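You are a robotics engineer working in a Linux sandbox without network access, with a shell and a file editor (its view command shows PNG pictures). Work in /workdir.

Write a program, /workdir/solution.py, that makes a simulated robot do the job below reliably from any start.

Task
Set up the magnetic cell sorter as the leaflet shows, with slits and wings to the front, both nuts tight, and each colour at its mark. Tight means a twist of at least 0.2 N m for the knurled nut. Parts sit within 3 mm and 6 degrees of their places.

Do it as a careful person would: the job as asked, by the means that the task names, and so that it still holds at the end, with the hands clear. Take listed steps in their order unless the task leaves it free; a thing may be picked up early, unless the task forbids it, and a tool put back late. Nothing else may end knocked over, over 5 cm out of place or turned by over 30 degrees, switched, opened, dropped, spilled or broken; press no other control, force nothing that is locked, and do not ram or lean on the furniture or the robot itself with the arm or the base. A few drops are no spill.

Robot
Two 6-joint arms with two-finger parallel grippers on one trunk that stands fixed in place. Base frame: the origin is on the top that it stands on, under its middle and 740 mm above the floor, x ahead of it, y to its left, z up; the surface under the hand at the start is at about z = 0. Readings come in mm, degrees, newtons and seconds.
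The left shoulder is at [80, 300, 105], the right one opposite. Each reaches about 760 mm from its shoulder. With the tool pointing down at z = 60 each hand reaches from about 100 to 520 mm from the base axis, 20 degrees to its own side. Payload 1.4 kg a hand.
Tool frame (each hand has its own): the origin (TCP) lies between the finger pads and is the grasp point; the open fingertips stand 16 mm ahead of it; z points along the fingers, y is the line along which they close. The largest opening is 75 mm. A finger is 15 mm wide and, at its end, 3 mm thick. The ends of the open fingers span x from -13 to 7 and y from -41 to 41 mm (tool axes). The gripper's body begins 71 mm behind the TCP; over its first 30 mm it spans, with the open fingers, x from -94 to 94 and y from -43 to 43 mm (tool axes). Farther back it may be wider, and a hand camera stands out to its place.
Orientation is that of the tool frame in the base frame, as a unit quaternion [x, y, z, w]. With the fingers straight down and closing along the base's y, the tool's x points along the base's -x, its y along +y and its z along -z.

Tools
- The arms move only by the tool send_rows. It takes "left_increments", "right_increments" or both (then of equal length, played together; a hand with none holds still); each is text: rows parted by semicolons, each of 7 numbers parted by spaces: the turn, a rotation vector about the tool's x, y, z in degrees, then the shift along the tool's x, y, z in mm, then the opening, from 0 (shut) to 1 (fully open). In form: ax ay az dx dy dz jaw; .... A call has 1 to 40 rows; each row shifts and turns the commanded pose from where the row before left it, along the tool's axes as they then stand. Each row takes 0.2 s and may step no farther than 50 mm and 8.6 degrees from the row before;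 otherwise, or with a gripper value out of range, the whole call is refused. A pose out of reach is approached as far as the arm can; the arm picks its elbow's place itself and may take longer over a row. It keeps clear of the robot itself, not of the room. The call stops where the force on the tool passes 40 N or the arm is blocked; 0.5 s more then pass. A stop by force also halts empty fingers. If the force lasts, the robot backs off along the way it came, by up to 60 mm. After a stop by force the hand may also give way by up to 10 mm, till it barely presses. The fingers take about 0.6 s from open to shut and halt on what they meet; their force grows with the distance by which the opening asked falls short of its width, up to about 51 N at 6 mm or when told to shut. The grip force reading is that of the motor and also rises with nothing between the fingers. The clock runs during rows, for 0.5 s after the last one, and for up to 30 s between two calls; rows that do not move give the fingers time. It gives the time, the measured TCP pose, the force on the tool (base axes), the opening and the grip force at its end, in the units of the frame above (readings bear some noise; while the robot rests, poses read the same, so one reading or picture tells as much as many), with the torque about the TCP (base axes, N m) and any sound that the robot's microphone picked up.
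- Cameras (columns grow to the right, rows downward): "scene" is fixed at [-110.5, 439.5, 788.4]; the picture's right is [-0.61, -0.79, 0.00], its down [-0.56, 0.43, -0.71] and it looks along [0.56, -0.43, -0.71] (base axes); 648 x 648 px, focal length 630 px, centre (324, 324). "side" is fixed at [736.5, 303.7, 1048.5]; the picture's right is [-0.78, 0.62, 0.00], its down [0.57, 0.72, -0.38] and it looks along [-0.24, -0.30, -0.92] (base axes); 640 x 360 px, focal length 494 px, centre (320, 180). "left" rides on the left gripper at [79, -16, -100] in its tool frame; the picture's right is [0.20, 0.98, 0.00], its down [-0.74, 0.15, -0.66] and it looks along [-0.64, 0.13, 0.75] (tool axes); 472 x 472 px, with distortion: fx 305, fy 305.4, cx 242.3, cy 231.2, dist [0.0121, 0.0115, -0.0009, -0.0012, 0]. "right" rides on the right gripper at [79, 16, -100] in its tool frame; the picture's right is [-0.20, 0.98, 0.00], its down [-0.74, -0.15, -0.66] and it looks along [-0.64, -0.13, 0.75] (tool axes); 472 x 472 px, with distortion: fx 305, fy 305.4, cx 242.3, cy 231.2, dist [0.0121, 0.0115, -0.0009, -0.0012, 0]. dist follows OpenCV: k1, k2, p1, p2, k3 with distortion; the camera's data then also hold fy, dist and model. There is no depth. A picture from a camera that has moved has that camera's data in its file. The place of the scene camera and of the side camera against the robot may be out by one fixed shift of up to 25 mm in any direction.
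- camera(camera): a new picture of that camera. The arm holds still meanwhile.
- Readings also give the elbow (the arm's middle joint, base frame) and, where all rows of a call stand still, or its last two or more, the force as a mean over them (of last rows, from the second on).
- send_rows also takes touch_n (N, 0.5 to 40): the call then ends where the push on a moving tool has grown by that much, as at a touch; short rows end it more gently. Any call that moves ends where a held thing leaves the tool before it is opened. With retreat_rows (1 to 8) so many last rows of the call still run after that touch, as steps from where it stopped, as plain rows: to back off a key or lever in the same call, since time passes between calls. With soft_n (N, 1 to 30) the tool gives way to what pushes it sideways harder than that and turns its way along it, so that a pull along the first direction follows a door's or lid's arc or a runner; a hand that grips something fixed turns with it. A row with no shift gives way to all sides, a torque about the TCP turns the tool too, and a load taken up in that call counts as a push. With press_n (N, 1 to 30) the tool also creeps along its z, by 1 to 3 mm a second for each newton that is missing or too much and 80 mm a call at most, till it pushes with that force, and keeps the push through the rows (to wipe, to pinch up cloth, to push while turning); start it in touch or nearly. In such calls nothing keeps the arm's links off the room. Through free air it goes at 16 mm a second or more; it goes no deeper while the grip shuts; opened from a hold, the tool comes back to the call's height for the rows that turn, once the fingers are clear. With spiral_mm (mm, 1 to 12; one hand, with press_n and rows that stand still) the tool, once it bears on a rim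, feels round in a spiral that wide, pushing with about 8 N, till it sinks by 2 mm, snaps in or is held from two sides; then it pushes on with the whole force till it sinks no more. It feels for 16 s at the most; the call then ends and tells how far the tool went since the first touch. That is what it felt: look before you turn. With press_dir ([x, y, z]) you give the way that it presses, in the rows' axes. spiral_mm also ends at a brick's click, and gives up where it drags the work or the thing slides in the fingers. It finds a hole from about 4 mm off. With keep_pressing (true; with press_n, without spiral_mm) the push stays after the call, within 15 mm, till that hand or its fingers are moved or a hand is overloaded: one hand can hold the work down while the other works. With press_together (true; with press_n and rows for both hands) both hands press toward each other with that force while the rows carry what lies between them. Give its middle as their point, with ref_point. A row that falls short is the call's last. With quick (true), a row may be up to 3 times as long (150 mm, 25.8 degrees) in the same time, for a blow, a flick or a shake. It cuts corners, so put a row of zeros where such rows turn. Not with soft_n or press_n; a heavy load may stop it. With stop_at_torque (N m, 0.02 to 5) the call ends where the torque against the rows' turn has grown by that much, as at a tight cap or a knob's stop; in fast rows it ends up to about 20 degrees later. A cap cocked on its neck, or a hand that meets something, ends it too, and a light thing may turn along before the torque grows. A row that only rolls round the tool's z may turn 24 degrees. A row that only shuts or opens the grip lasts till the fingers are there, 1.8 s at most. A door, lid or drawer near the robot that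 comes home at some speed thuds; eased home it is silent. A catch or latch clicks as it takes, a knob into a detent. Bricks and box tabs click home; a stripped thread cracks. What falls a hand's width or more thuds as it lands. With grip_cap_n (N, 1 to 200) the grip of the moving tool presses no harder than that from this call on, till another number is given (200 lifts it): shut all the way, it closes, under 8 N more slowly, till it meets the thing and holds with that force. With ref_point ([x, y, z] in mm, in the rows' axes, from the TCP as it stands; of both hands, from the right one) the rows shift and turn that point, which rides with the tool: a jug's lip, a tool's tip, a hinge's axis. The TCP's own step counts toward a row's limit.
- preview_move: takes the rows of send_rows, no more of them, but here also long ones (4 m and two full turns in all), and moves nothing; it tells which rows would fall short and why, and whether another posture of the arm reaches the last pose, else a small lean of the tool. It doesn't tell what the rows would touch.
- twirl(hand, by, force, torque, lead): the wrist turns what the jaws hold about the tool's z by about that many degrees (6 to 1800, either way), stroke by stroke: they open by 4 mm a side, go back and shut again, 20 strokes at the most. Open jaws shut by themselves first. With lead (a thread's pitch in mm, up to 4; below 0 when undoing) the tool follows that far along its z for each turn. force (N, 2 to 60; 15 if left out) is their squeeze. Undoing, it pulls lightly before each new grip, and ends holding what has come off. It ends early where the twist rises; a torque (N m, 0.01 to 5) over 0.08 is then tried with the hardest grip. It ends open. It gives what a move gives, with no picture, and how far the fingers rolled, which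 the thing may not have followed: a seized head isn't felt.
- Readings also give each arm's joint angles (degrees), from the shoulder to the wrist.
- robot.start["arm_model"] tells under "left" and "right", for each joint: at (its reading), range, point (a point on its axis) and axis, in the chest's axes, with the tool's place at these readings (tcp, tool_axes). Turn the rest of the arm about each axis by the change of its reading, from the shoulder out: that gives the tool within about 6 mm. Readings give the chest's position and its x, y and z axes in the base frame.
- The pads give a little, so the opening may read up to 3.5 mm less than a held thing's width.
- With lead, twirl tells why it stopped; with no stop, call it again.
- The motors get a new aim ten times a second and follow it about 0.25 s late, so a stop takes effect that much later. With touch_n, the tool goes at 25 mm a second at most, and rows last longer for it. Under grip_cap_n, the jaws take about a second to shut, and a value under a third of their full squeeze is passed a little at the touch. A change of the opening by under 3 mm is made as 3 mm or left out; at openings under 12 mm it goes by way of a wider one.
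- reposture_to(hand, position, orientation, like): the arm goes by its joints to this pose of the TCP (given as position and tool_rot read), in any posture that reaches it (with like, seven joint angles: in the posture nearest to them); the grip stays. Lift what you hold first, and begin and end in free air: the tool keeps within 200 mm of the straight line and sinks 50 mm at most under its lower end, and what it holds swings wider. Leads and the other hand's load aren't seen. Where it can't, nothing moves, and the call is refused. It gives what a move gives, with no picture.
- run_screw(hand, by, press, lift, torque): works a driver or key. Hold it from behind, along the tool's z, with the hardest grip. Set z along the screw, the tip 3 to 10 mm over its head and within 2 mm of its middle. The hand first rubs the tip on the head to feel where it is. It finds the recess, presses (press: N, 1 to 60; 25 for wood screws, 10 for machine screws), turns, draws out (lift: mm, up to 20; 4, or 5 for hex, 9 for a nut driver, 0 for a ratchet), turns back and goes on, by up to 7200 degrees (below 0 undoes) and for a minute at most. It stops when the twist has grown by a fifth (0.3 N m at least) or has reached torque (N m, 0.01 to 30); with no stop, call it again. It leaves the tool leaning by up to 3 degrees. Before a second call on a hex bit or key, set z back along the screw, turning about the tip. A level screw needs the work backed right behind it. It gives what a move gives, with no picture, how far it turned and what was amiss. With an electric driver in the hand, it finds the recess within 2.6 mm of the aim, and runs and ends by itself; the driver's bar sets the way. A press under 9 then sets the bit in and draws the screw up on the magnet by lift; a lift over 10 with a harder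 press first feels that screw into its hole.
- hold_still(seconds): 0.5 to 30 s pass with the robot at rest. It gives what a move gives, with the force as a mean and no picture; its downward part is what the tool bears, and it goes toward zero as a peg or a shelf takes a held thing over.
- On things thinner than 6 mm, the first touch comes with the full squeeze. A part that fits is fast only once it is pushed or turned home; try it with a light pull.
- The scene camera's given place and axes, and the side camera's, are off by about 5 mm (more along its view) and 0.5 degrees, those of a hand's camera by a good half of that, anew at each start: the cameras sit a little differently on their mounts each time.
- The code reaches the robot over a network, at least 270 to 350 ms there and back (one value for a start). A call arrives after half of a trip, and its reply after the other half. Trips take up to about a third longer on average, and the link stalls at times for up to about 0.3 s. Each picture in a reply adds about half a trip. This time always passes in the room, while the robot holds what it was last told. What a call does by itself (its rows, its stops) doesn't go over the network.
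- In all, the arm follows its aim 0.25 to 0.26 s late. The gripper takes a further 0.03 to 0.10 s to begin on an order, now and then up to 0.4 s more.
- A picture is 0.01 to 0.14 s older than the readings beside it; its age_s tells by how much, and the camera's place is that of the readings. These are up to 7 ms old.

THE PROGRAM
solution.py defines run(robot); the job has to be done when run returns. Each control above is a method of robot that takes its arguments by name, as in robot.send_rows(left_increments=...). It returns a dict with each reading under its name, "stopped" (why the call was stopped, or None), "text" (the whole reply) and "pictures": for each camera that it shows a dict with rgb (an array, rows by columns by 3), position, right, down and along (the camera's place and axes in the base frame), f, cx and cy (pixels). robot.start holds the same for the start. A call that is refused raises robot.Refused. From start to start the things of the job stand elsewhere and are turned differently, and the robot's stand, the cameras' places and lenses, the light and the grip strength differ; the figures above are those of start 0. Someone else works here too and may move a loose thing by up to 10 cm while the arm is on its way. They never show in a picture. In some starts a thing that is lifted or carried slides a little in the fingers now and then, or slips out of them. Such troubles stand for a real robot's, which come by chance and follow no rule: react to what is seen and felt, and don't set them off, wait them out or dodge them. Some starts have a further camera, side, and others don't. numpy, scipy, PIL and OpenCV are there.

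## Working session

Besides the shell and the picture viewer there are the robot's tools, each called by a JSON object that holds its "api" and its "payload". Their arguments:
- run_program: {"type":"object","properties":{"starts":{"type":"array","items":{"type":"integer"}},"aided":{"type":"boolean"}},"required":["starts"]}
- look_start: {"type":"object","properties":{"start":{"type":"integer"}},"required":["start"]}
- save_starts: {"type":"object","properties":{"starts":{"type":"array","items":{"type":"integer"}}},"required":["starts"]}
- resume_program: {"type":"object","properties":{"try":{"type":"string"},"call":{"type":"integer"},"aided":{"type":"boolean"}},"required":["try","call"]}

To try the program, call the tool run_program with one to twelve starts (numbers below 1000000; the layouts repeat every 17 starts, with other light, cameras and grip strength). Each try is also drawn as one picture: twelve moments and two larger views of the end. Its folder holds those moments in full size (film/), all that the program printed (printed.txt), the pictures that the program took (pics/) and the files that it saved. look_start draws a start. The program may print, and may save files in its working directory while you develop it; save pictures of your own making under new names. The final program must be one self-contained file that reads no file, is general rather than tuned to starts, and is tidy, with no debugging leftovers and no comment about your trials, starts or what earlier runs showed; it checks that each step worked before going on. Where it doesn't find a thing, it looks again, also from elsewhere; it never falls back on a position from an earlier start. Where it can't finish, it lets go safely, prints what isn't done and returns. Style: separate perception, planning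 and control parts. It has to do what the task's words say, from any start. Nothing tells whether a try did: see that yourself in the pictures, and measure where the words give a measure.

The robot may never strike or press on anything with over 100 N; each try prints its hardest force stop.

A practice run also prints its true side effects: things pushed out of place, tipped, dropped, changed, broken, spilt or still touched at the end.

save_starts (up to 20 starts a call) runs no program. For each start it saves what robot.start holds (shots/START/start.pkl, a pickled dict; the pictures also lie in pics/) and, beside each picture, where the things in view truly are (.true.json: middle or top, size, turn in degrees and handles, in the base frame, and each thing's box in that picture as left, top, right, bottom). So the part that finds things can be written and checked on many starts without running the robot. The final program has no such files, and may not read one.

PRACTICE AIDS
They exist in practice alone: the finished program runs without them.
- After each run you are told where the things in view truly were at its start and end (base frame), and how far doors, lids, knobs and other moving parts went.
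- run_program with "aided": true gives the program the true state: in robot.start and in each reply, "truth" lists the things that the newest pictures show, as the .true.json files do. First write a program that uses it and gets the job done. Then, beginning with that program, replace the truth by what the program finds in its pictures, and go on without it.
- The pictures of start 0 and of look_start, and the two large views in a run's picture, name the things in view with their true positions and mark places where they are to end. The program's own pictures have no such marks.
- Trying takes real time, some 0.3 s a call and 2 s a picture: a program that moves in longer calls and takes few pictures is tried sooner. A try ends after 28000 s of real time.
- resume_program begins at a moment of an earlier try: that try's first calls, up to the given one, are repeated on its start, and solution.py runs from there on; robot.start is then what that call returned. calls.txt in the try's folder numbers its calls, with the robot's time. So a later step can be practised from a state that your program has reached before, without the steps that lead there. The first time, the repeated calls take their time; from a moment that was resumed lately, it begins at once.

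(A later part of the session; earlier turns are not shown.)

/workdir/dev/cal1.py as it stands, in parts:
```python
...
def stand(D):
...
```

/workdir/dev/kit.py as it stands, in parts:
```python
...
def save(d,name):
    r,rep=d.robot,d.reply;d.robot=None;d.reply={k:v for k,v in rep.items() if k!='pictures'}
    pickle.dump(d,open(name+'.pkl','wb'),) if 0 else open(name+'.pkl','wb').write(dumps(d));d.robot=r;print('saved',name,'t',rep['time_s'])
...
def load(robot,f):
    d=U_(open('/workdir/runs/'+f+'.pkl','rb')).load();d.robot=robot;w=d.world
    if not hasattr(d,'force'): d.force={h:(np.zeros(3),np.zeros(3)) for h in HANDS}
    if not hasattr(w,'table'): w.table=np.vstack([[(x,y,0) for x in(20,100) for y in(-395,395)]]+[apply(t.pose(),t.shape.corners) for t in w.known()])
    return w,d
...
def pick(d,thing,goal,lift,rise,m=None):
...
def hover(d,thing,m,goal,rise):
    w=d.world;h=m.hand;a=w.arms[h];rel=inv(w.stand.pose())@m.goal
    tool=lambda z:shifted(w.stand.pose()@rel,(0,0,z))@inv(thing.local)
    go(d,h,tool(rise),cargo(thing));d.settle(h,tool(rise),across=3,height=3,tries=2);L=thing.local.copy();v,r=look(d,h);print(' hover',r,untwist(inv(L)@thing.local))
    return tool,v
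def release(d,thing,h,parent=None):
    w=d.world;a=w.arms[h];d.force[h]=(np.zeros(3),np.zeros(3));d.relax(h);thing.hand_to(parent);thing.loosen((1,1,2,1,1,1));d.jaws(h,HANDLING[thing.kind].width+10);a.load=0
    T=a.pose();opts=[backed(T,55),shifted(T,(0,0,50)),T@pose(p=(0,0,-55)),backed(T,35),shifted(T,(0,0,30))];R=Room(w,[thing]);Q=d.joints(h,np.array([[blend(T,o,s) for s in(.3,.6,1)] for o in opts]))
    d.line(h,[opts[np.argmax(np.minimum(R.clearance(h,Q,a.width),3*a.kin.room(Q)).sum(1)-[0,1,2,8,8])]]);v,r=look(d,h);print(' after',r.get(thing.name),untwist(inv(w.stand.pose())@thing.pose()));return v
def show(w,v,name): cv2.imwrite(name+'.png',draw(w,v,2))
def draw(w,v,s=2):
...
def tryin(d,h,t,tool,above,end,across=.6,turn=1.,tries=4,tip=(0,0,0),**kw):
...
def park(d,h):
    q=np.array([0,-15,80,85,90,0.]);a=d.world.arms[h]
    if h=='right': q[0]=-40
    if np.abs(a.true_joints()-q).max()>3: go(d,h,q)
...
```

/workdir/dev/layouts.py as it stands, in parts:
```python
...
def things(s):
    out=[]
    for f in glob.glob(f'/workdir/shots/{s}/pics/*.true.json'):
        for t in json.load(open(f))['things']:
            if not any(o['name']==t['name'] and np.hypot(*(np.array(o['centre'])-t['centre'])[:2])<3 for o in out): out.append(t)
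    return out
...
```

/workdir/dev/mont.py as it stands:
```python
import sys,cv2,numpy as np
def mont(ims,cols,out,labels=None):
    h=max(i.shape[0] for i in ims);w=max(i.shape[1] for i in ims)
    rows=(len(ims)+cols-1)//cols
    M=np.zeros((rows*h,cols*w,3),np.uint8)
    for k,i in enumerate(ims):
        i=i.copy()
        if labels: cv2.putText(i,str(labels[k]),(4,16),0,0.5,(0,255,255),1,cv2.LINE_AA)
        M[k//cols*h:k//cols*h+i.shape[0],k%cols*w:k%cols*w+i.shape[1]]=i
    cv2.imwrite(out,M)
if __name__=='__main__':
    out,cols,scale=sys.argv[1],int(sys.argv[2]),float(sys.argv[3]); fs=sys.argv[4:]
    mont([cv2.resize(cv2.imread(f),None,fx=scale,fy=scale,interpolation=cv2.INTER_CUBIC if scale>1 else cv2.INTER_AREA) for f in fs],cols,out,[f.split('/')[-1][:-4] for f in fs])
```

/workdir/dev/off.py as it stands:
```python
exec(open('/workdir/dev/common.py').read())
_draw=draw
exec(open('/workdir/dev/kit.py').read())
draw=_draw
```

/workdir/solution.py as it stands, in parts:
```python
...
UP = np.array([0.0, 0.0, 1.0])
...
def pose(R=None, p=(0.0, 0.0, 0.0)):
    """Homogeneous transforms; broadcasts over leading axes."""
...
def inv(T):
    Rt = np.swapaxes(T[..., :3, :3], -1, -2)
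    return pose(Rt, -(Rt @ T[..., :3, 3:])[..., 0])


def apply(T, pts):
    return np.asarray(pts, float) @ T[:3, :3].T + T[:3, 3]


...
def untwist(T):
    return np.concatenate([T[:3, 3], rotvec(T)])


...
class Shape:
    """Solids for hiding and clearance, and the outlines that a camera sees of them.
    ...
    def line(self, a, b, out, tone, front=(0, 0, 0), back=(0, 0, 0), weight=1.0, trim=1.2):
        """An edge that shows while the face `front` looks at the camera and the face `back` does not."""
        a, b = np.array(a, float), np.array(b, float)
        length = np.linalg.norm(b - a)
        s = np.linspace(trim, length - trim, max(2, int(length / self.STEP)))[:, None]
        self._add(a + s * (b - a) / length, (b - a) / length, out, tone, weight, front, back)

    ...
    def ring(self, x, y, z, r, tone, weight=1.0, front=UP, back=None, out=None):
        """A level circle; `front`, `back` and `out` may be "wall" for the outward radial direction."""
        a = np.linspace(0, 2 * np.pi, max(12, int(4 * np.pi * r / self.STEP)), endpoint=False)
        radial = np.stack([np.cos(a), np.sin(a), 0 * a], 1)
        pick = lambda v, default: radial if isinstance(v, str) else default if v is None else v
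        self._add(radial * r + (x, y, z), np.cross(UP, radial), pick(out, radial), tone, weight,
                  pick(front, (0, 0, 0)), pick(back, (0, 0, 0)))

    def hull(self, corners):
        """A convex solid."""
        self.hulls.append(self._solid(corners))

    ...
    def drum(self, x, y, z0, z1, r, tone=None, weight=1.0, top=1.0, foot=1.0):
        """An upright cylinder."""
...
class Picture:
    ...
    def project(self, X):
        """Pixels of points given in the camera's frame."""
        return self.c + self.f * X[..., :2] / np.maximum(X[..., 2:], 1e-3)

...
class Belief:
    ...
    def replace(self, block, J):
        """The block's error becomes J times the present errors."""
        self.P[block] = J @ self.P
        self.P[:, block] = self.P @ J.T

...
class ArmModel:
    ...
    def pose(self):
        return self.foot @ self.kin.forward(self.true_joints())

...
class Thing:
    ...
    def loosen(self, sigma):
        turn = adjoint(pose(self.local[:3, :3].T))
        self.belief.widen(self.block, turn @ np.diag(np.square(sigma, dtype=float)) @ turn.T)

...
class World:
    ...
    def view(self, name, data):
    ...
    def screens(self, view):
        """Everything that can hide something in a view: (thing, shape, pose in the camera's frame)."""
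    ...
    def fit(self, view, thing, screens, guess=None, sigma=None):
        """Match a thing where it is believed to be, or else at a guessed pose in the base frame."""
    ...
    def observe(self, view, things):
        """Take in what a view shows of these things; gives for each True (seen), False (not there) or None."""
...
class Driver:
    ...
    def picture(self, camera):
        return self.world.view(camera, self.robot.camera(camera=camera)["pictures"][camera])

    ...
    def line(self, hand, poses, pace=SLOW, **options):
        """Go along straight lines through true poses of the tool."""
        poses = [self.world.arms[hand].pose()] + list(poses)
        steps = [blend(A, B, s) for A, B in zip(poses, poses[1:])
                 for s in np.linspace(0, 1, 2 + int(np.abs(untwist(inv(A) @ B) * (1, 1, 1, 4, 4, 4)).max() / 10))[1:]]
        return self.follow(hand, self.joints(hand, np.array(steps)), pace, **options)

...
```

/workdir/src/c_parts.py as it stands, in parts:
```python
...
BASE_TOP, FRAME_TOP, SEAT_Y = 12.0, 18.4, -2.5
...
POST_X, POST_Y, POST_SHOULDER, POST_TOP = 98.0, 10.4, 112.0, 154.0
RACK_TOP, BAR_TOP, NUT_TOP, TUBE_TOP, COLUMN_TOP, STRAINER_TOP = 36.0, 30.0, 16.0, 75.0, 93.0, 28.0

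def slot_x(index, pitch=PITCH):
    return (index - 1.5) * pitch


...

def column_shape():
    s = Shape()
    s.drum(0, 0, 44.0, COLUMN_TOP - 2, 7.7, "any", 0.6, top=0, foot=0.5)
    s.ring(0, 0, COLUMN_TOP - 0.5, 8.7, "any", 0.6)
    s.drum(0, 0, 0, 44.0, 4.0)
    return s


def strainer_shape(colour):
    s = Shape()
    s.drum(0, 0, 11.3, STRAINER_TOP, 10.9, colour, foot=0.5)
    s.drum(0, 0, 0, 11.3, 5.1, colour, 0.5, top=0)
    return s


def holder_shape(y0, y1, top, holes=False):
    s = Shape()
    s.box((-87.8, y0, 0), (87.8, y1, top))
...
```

View /workdir/v/a.png

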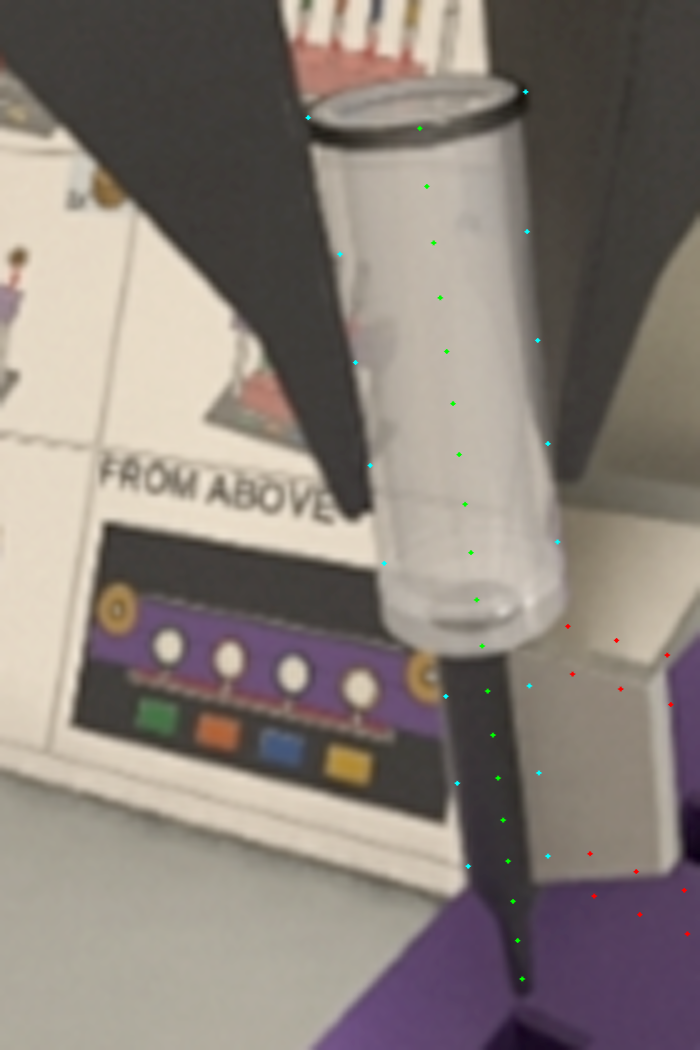

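```bash
cd /workdir && python3 - <<'E'
p='src/c_parts.py';s=open(p).read()
a=s.index('def column_shape');b=s.index('def strainer_shape')
s=s[:a]+'''def column_shape():
    s = Shape()
    s.drum(0, 0, COLUMN_NECK, COLUMN_TOP - 1.5, 7.8, "any", 0.6, top=0, foot=0.5)
    s.drum(0, 0, COLUMN_TOP - 1.5, COLUMN_TOP, 8.8)
    s.ring(0, 0, COLUMN_TOP - 1.5, 8.8, "dark", 0.6, front="wall", back=-UP, out=-UP)
    s.ring(0, 0, COLUMN_TOP, 8.8, "any", 0.4, front=UP, back="wall")
    s.drum(0, 0, 12.0, COLUMN_NECK, 3.85, "dark", top=0, foot=0)
    s.drum(0, 0, 0.0, 6.0, 1.15, "dark", top=0, foot=0)
    s.hull([(x, y, z) for x in (-1.4, 1.4) for y, z in ((0, 11), (0, COLUMN_NECK), (-19.8, COLUMN_NECK), (-19.8, 23))])
    for side in (-1, 1):
        flank, end = (side, 0, 0), (0, -1, 0)
        for front, back in ((flank, end), (end, flank)):
            s.line((1.4 * side, -19.8, 23), (1.4 * side, -19.8, COLUMN_NECK), (side, -1, 0), "any", front, back, 0.6)
    return s


'''+s[b:]
s=s.replace("75.0, 93.0, 28.0","75.0, 94.0, 28.0\nCOLUMN_NECK, STRAINER_NECK = 45.0, 11.3").replace("11.3, STRAINER_TOP","STRAINER_NECK, STRAINER_TOP").replace("s.drum(0, 0, 0, 11.3,","s.drum(0, 0, 0, STRAINER_NECK,")
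open(p,'w').write(s)
E
cat > /tmp/a.py <<'E'
exec(open('/workdir/dev/off.py').read())
w,d=load(None,'018_start13/colhover');t=w.columns[0];t.shape=column_shape();t.loosen((1,.3,1.5,.5,1,.5))
def pic(f,name):
    j=json.load(open(f+'.json'));j['rgb']=cv2.imread(f+'.png')[...,::-1];return j
R='/workdir/runs/018_start13/pics/';ims=[]
for f,n in(('487_right','right'),('490_left','left')):
    v=w.view(n,pic(R+f,n));w.observe(v,[w.stand,w.rack]);L=t.local.copy();F=w.fit(v,t,w.screens(v));print(F.quality,F.count,F.surprise,w.observe(v,[t]).values(),untwist(inv(L)@t.local))
    u=v.picture.project(apply(inv(v.T)@t.pose(),(0,0,50))).astype(int);ims.append(draw(w,v,4,(u[0]-60,u[1]-105,u[0]+60,u[1]+105),flip=True,things=[t]))
cv2.imwrite('v/a.png',np.hstack(ims))
E
OMP_NUM_THREADS=1 python3 /tmp/a.py
cat > dev/x10.py <<'E'
def run(robot):
    w,d=load(robot,'018_start13/colin')
    for c in w.columns: c.shape=column_shape()
    park(d,'left');release(d,w.columns[0],'right',w.stand)
    for t,i in zip(w.columns[1:],(3,2,0)):
        goal=w.stand.pose()@pose(p=(slot_x(i),SEAT_Y,97))
        m=pick(d,t,goal,52,52);h=m.hand
        tool,v=hover(d,t,m,goal,54);print(tryin(d,h,t,tool,48,-1,.8,1.2));release(d,t,h,w.stand)
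    save(d,'cols')
    for t in w.strainers:
        goal=w.stand.pose()@pose(p=(slot_x(w.stand.shape.order.index(t.colour)),SEAT_Y,191-11.3))
        m=pick(d,t,goal,30,20);h=m.hand;print(m.final)
        tool,v=hover(d,t,m,goal,22);show(w,v,'h'+t.colour);print(tryin(d,h,t,tool,14,-1,.7,1.2));show(w,release(d,t,h,w.stand),'r'+t.colour)
    save(d,'all')
E
cat src/[a-m]_*.py dev/kit.py dev/x10.py > solution.py
```

```text
0.8818181818181815 50.43999999999997 1.6096951670041375 dict_values([True]) [ 0.84  0.82 -1.77  0.07 -0.27 -0.4 ]
0.902614256650723 57.094404154227504 19.07393490537839 dict_values([True]) [-1.89 -1.49  0.35 -0.51  0.82 -0.07]
```

View /workdir/v/a.png

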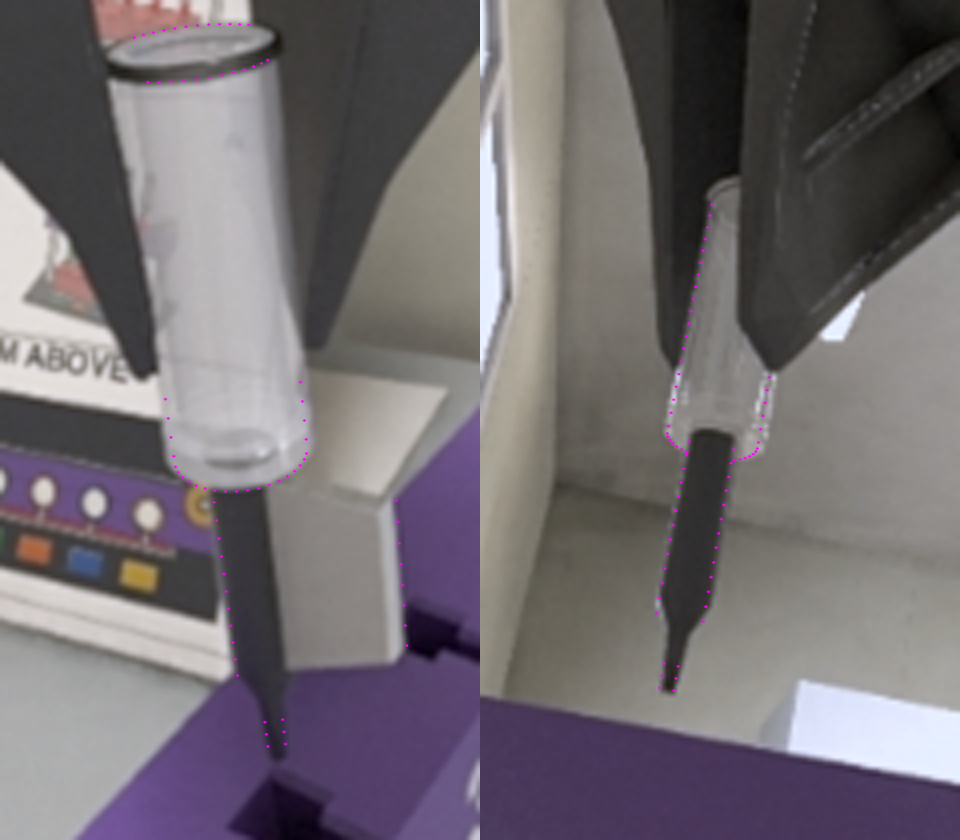

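{"api": "resume_program", "payload": {"try": "018_start13", "call": 440}}

```text
start 13: the program ran to its end; ended at 1179 s after 154 calls; force stops 0; side effects: none; picture: runs/019_start13/film.png
truly, at the start (base frame, mm): sorter stand middle [359.0, -177.0, 77.0], turned -7.0 degrees; collecting rack middle [102.0, -144.0, 18.0], turned -22.0 degrees; magnet bar middle [163.0, 85.0, 15.0], turned -150.0 degrees; collecting tube middle [201.0, -493.0, 42.0], turned -68.0 degrees; separation column middle [296.0, -354.0, 52.0], turned -96.0 degrees; cell strainer middle [415.0, -322.0, 14.0], turned -68.0 degrees; collecting tube middle [168.0, -411.0, 42.0], turned -68.0 degrees; separation column middle [291.0, -397.0, 52.0], turned -96.0 degrees; cell strainer middle [80.0, -584.0, 14.0], turned 86.0 degrees; collecting tube middle [217.0, -534.0, 42.0], turned -68.0 degrees; separation column middle [287.0, -441.0, 52.0], turned -96.0 degrees; cell strainer middle [519.0, -317.0, 14.0], turned 61.0 degrees; collecting tube middle [184.0, -452.0, 42.0], turned -68.0 degrees; separation column middle [282.0, -485.0, 52.0], turned -96.0 degrees; cell strainer middle [457.0, -472.0, 14.0], turned 73.0 degrees; knurled nut middle [360.0, 65.0, 8.0], turned -89.0 degrees
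truly, at the end (base frame, mm): sorter stand middle [359.0, -177.0, 77.0], turned -6.0 degrees; collecting rack middle [359.0, -178.0, 31.0], turned 174.0 degrees; magnet bar middle [359.0, -176.0, 127.0], turned -7.0 degrees; collecting tube middle [300.0, -171.0, 56.0], turned -23.0 degrees; separation column middle [338.0, -182.0, 144.0], turned -6.0 degrees; cell strainer middle [299.0, -172.0, 193.0], turned -45.0 degrees; collecting tube middle [339.0, -176.0, 56.0], turned 23.0 degrees; separation column middle [417.0, -191.0, 144.0], turned -7.0 degrees; cell strainer middle [338.0, -176.0, 193.0], turned 171.0 degrees; collecting tube middle [378.0, -180.0, 56.0], turned -68.0 degrees; separation column middle [378.0, -187.0, 144.0], turned -7.0 degrees; cell strainer middle [378.0, -181.0, 193.0], turned 55.0 degrees; collecting tube middle [418.0, -185.0, 56.0], turned -7.0 degrees; separation column middle [299.0, -177.0, 144.0], turned -7.0 degrees; cell strainer middle [418.0, -186.0, 193.0], turned 51.0 degrees; knurled nut middle [360.0, 65.0, 8.0], turned -89.0 degrees
 77.53 -578.     53.75] F [0.2, 2.5, -2.9] M [-0.05, -0.03, -0.03] w 21.2 14.2
 short [-0.03 -0.04  0.15 -0.   -0.03 -0.02]
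 seen True [ 0.   -1.27  0.42 -1.17  0.31  0.  ]
True
 hover {'stand': True, 'bar': True, 'spare holder': True, 'green strainer': True, 'orange strainer': True, 'blue strainer': True, 'yellow strainer': True, 'column': True, 'leaflet': True} [ 0.02 -0.5  -0.29 -0.25  0.11  0.  ]
  try True [-0.08 -0.54 -0.85] -> [ 0.16 -0.34 -0.81] [1.8, 2.4, 1.6]
  end [ 0.3  -0.29 -0.69  0.02 -0.13  0.01] [2.8, 1.5, 2.9] [-0.04, 0.02, 0.02]
True
 after True [-20.44  -2.21 177.79  -0.2   -0.07  89.95]
blue strainer right cost 6.0 q [-2. 27. 99. 26. 89. -1.] [ 25.   2.  87.  67. 105.  28.]
 seen True
 miss [-0.54 -0.48 -0.48 -0.52  0.85 -0.37]
 shut t1109 [ 514.16 -312.36   23.39] F [0.6, -0.1, -0.1] M [0.0, 0.09, 0.05] w 21.2 14.9
 grip shift [0.  1.1 0. ] [-0.53  0.    0.32]
 up t1112 [ 513.05 -311.65   48.55] F [3.0, -0.6, -2.4] M [0.0, -0.09, -0.01] w 21.2 14.6
 short [ 0.08 -0.42 -0.21  0.13  0.13  0.04]
 seen True [ 1.1   0.1  -0.08 -0.09 -1.43  0.  ]
True
 hover {'stand': True, 'bar': True, 'green strainer': True, 'orange strainer': True, 'blue strainer': True, 'column': True, 'leaflet': True} [ 0.68 -0.03 -0.51  0.04  0.06 -0.  ]
  try True [0.38 0.04 0.37] -> [-0.27 -0.78  0.57] [2.8, 1.9, 1.9]
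  end [ 0.09 -0.42  0.11  0.1  -0.37  0.14] [4.4, 2.1, 4.0] [-0.03, 0.1, 0.0]
True
 after True [ 19.77  -2.4  177.72   0.63   1.35  -0.18]
yellow strainer right cost 6.1 q [-27.  24. 101.  33.  71. -38.] [ 22.   9.  79.  66. 103.  25.]
 seen True
 miss [ 0.22  0.72 -0.15  0.74  0.12  0.51]
 shut t1142 [ 451.52 -468.73   23.6 ] F [0.4, -0.6, 0.9] M [0.03, 0.04, 0.05] w 21.6 14.7
 grip shift [ 0.   -0.93  0.  ] [ 0.59 -0.   -0.34]
 up t1146 [ 449.43 -467.94   48.61] F [0.7, -0.6, -2.8] M [-0.05, -0.07, -0.02] w 21.6 14.4
 short [-0.02 -0.3  -0.45  0.15 -0.   -0.07]
 seen True [ 1.86  0.68 -0.42  0.27 -1.09 -0.  ]
True
 hover {'bar': True, 'orange strainer': True, 'blue strainer': True, 'yellow strainer': True, 'column': True, 'leaflet': True} [ 0.75  0.1  -0.36  0.11 -0.25  0.  ]
  try True [ 0.02 -0.58 -0.63] -> [-1.53 -1.73 -2.32] [-2.4, -0.6, -0.4]
  end [-3.61 -2.16 -8.95 -0.93  2.14  0.21] [1.9, 1.9, 4.8] [0.01, 0.1, 0.0]
  try True [-0.    0.39  0.27] -> [-0.78 -0.22  1.75] [3.2, 1.8, 3.0]
  end [-1.47 -1.26  0.77 -0.07 -0.03  0.29] [3.0, 2.8, 2.8] [-0.04, 0.05, -0.02]
True
 after True [ 61.06  -3.26 177.16   0.3   -0.14 -15.2 ]
saved all t 1178.3
```

```bash
cd /workdir; grep -E "try|end|after|shut|seen" runs/019_start13/printed.txt | cut -c1-130 | head -34; python3 - <<'E'
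import cv2,numpy as np,glob
R='/workdir/runs/019_start13/'
im=[cv2.resize(cv2.imread(R+n+'.png')[::-1,::-1][200:800,150:750],(480,480)) for n in('hyellow','ryellow')]
f=sorted(glob.glob(R+'film/*'))[-1];a=cv2.imread(f)
cv2.imwrite('/workdir/v/a.png',np.hstack(im+[cv2.resize(a[140:420,230:510],(480,480),interpolation=cv2.INTER_CUBIC)]))
E
```

```text
 after True [-21.68  -1.49  96.25   0.95  -0.07  -1.12]
 seen True
 shut t933 [ 293.24 -392.3    79.51] F [0.6, 0.7, 0.4] M [0.0, 0.03, -0.03] w 16.0 15.9
 seen True [ 1.35  1.7  -0.87 -1.26  0.98 -0.09]
  try True [0.48 0.63 0.9 ] -> [-0.2   0.23  2.23] [6.1, 0.0, 4.2]
  end [-0.87 -0.87 -0.01 -0.14  0.28 -0.15] [2.6, 1.2, 1.3] [-0.02, 0.1, 0.05]
 after True [60.46 -1.48 94.96  0.94 -1.09  0.82]
 seen True
 shut t972 [ 289.25 -436.73   76.52] F [-0.7, 0.7, -0.5] M [0.01, -0.02, 0.03] w 16.0 16.4
 seen True [ 1.33  0.4  -1.33 -0.25 -0.54  0.05]
  try True [-0.14  0.19 -0.12] -> [ 0.83 -0.2   2.34] [0.3, -0.5, -0.2]
  end [-0.38  0.85  0.77  0.24  0.03  0.11] [1.9, 0.9, 1.3] [-0.01, 0.04, -0.03]
 after True [21.06 -1.35 93.64  0.78 -0.33 -0.18]
 seen None
 shut t1011 [ 283.33 -479.94   74.55] F [-0.8, 0.9, 0.3] M [-0.03, -0.03, -0.1] w 16.0 16.2
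 seen True [-0.4  -0.21 -1.41  1.13 -1.62 -0.  ]
  try True [ 0.55 -0.36  0.36] -> [ 1.58 -1.39 -0.27] [1.0, 0.3, 2.1]
  end [ 2.96  2.32  0.5   0.42 -0.31  0.14] [1.3, 1.0, 1.3] [-0.02, 0.05, -0.04]
 after True [-64.17  -4.97  97.86   0.37  -0.38  -0.07]
 seen True
 shut t1044 [ 409.03 -318.54   22.6 ] F [0.1, -0.2, 2.3] M [-0.02, 0.09, 0.03] w 20.8 14.8
 seen True [ 1.62  0.09 -0.53 -0.07 -1.32  0.  ]
  try True [ 0.2  -0.61 -0.3 ] -> [ 0.36  0.52 -0.77] [0.9, -0.2, 2.9]
  end [ 0.41 -0.18 -0.77 -0.03 -0.13 -0.04] [2.3, 0.9, 2.7] [-0.02, 0.0, -0.03]
 after True [-60.01  -1.89 177.96  -0.03  -0.69  29.99]
 seen True
 shut t1076 [  78.76 -577.37   23.63] F [-0.3, 1.5, -0.1] M [-0.02, 0.01, 0.01] w 21.2 14.5
 seen True [ 0.   -1.27  0.42 -1.17  0.31  0.  ]
  try True [-0.08 -0.54 -0.85] -> [ 0.16 -0.34 -0.81] [1.8, 2.4, 1.6]
  end [ 0.3  -0.29 -0.69  0.02 -0.13  0.01] [2.8, 1.5, 2.9] [-0.04, 0.02, 0.02]
 after True [-20.44  -2.21 177.79  -0.2   -0.07  89.95]
 seen True
 shut t1109 [ 514.16 -312.36   23.39] F [0.6, -0.1, -0.1] M [0.0, 0.09, 0.05] w 21.2 14.9
 seen True [ 1.1   0.1  -0.08 -0.09 -1.43  0.  ]
```

View /workdir/v/a.png

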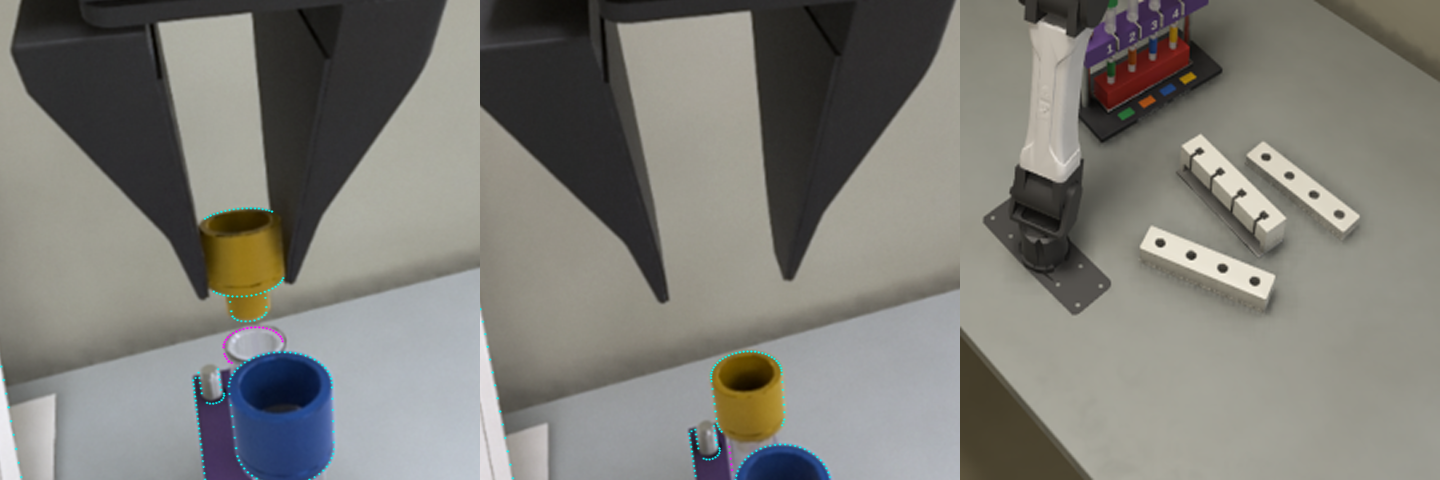

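```bash
cd /workdir && cat dev/layouts.py; cat dev/t2.py; python3 - <<'E'
import sys,json,glob,numpy as np
sys.path.insert(0,'dev')
from layouts import things
for s in range(17):
    T=things(s);o=[]
    for t in T:
        c=np.array(t['centre'][:2]);r=[np.hypot(*(c-(60,y))) for y in(300,-300)]
        n=t['name'].split()[-1]
        if n in('stand','rack','bar','nut') or (n=='strainer' and (t['tilt'] or min(r)>560)): o.append('%s(%d,%d%s|%s%d%s)'%(n[:4],*c,',%d'%t['yaw'] if n in('stand','rack','bar') else '','LR'[r[1]<r[0]],min(r),' lying' if t['tilt'] else ''))
    for n in('tube','column'):
        c=np.array([t['centre'][:2] for t in T if t['name'].endswith(n)]);y=[t['yaw'] for t in T if t['name'].endswith(n)][0];o.append('%ss(%d,%d,%d|L%d R%d)'%(n[:3],*c.mean(0),y,*[np.hypot(*(c.mean(0)-(60,y))) for y in(300,-300)]))
    print(s,*o)
E
```

```text
import json,glob,numpy as np,cv2,pickle,sys
sys.path.insert(0,'/workdir/dev')
from mont import mont
def things(s):
    out=[]
    for f in glob.glob(f'/workdir/shots/{s}/pics/*.true.json'):
        for t in json.load(open(f))['things']:
            if not any(o['name']==t['name'] and np.hypot(*(np.array(o['centre'])-t['centre'])[:2])<3 for o in out): out.append(t)
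    return out
if __name__=='__main__':
    ims=[]
    for s in range(17):
        k=0.36;im=np.full((450,330,3),235,np.uint8)
        px=lambda x,y:(int(165-y*k*1+ -40+40),int(400-x*k*1))
        im=np.full((380,450,3),235,np.uint8)
        px=lambda x,y:(int(210-y*k),int(340-x*k))
        for sy in (300,-300):
            cv2.circle(im,px(60,sy),12,(0,0,0),1)
            for r,c in((460,(200,200,200)),(660,(170,170,255))): cv2.circle(im,px(60,sy),int(r*k),c,1)
        cv2.circle(im,px(0,0),int(55*k),(0,0,0),1)
        col={'sorter stand':(60,60,60),'collecting rack':(0,0,220),'magnet bar':(160,40,130),'collecting tube':(0,150,0),'separation column':(200,120,0),'cell strainer':(0,160,255),'knurled nut':(0,90,130)}
        for t in things(s):
            x,y,_=t['centre'];a=np.radians(t['yaw']);w,h=t['size'][:2]
            R=np.array([[np.cos(a),-np.sin(a)],[np.sin(a),np.cos(a)]])
            P=[px(*(R@(i*w/2,j*h/2)+(x,y))) for i,j in((-1,-1),(1,-1),(1,1),(-1,1))]
            cv2.fillConvexPoly(im,np.array(P),col[t['name']])
            if t['name'] in('sorter stand','magnet bar'): cv2.line(im,P[0],P[1],(0,255,255),2)
        ims.append(im)
    mont(ims[:9],3,'/workdir/v/lay1.png',range(9));mont(ims[9:],3,'/workdir/v/lay2.png',range(9,17))
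exec(open('/workdir/dev/common.py').read())
for run in sys.argv[1:]:
    w,V=load_run(run);t0=time.time();Finder(w).build(V)
    T=json.load(open(glob.glob(f"/workdir/shots/{run.split('start')[1]}/pics/*scene.true.json")[0]))['things']
    print(run,'%.0fs'%(time.time()-t0),w.stand.shape.order==COLOURS,compare(w,T),*['%s(%.0f,%.0f;%.0f)'%(t.name[:5],*t.pose()[:2,3],yaw_of(t.pose())) for t in [w.leaflet] if t.known],flush=True)
    cv2.imwrite(f'/workdir/v/s_{run}.png',draw(w,V[4],1))
    pickle.dump(([t.pose() if t.known else None for t in w.things],{h:(a.foot,a.terms,a.mount) for h,a in w.arms.items()}),open(f'/workdir/dev/cache/m_{run}.pkl','wb'))Traceback (most recent call last):
  File "<stdin>", line 9, in <module>
TypeError: string indices must be integers, not 'numpy.bool'
```

```bash
cd /workdir && cat > /tmp/a.py <<'E'
import sys,json,glob,numpy as np
sys.path.insert(0,'dev')
from layouts import things
for s in range(17):
    T=things(s);o=[]
    for t in T:
        c=np.array(t['centre'][:2]);r=[np.hypot(*(c-(60,y))) for y in(300,-300)]
        n=t['name'].split()[-1]
        if n in('stand','rack','bar','nut') or (n=='strainer' and (t['tilt'] or min(r)>560)): o.append('%s(%d,%d%s|%s%d%s)'%(n[:4],*c,',%d'%t['yaw'] if n in('stand','rack','bar') else '','LR'[int(r[1]<r[0])],min(r),' lying' if t['tilt'] else ''))
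    for n in('tube','column'):
        c=np.array([t['centre'][:2] for t in T if t['name'].endswith(n)]);y=[t['yaw'] for t in T if t['name'].endswith(n)][0];o.append('%ss(%d,%d,%d|L%d R%d)'%(n[:3],*c.mean(0),y,*[np.hypot(*(c.mean(0)-(60,y))) for y in(300,-300)]))
    print(s,*o)
print([(t['name'][-6:],t['size']) for t in {t['name']:t for t in things(2)}.values()])
E
python3 /tmp/a.py; python3 dev/layouts.py
```

```text
0 stan(425,128,-73|L403) rack(677,92,-120|L651) bar(551,-29,91|R560) stra(65,-173|R127 lying) nut(701,-124|R664) tubs(187,105,172|L232 R425) cols(179,15,-163|L308 R336)
1 stan(443,-132,-109|R418) rack(567,125,97|L536) bar(728,93,-148|L699) stra(187,-27|R301 lying) nut(712,-92|R684) tubs(275,142,-178|L266 R492) cols(241,38,-173|L318 R384)
2 stan(502,-35,-179|R515) rack(543,123,-146|L514) bar(761,150,-89|L716) nut(659,-99|R631) tubs(325,95,166|L335 R476) cols(246,-1,177|L354 R351)
3 stan(509,-5,85|R537) rack(519,256,178|L461) bar(765,37,175|L752) nut(637,-36|R634) tubs(335,87,-178|L348 R474) cols(221,-2,-170|L342 R338)
4 stan(494,-195,104|R446) rack(563,10,-154|L580) bar(777,50,-121|L759) nut(781,-91|R750) tubs(244,91,-177|L277 R432) cols(255,20,-176|L340 R375)
5 stan(499,155,115|L462) rack(447,-124,-153|R425) bar(791,61,-80|L769) nut(751,-144|R708) tubs(276,78,-170|L309 R435) cols(185,-1,-180|L325 R324)
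6 stan(429,-162,-101|R393) rack(589,159,-73|L547) bar(642,-14,-179|R648) nut(762,-93|R731) tubs(204,96,176|L249 R421) cols(211,26,176|L312 R360)
7 stan(520,-20,-174|R538) rack(730,97,-113|L700) bar(531,189,-79|L483) nut(779,-65|R756) tubs(280,93,165|L301 R451) cols(285,17,-179|L360 R389)
8 stan(469,-7,22|R503) rack(694,74,-44|L673) bar(514,261,-29|L455) nut(763,-39|R749) tubs(225,100,-180|L259 R432) cols(213,-5,-176|L341 R332)
9 stan(357,96,90|L360) rack(519,222,-30|L465) bar(679,47,176|L668) nut(671,-41|R663) tubs(156,155,-160|L173 R465) cols(162,5,177|L311 R322)
10 stan(717,105,111|L685) rack(470,-14,2|R499) bar(640,-144,-179|R600) nut(733,-79|R708) tubs(232,122,160|L247 R456) cols(195,23,180|L307 R350)
11 stan(470,-23,-180|R494) rack(729,70,-69|L707) bar(479,209,-68|L428) nut(724,-113|R689) tubs(297,189,-174|L262 R543) cols(175,11,-164|L310 R331)
12 stan(555,165,137|L513) rack(675,-157,177|R631) bar(695,-13,177|R696) nut(742,-81|R716) tubs(311,190,168|L274 R550) cols(193,24,175|L306 R350)
13 stan(359,-177,-7|R323) rack(102,-144,-22|R161) bar(163,85,-150|L238) nut(360,65|L381) tubs(192,-472,-68|L783 R217) cols(289,-419,-96|L754 R258)
14 stan(457,-168,-94|R418) rack(783,50,159|L765) bar(543,153,-40|L504) nut(702,-95|R673) nut(571,-133|R537) tubs(214,172,143|L200 R497) cols(283,-2,172|L375 R372)
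15 stan(398,-68,179|R409) rack(520,94,102|L504) bar(726,-11,-168|R726) nut(678,-129|R641) tubs(216,165,-168|L206 R491) cols(165,0,-176|L317 R318)
16 stan(499,66,-77|L497) rack(744,140,-173|L702) bar(762,20,0|L755) nut(767,-35|R755) tubs(246,80,167|L287 R423) cols(230,-6,173|L350 R339)
[(' stand', [236.0, 115.0, 154.0]), ('g rack', [158.0, 38.0, 36.0]), ('et bar', [224.0, 36.0, 30.0]), ('g tube', [12.0, 12.0, 75.0]), ('column', [17.0, 27.0, 93.0]), ('rainer', [22.0, 22.0, 28.0]), ('ed nut', [27.0, 27.0, 16.0])]
```

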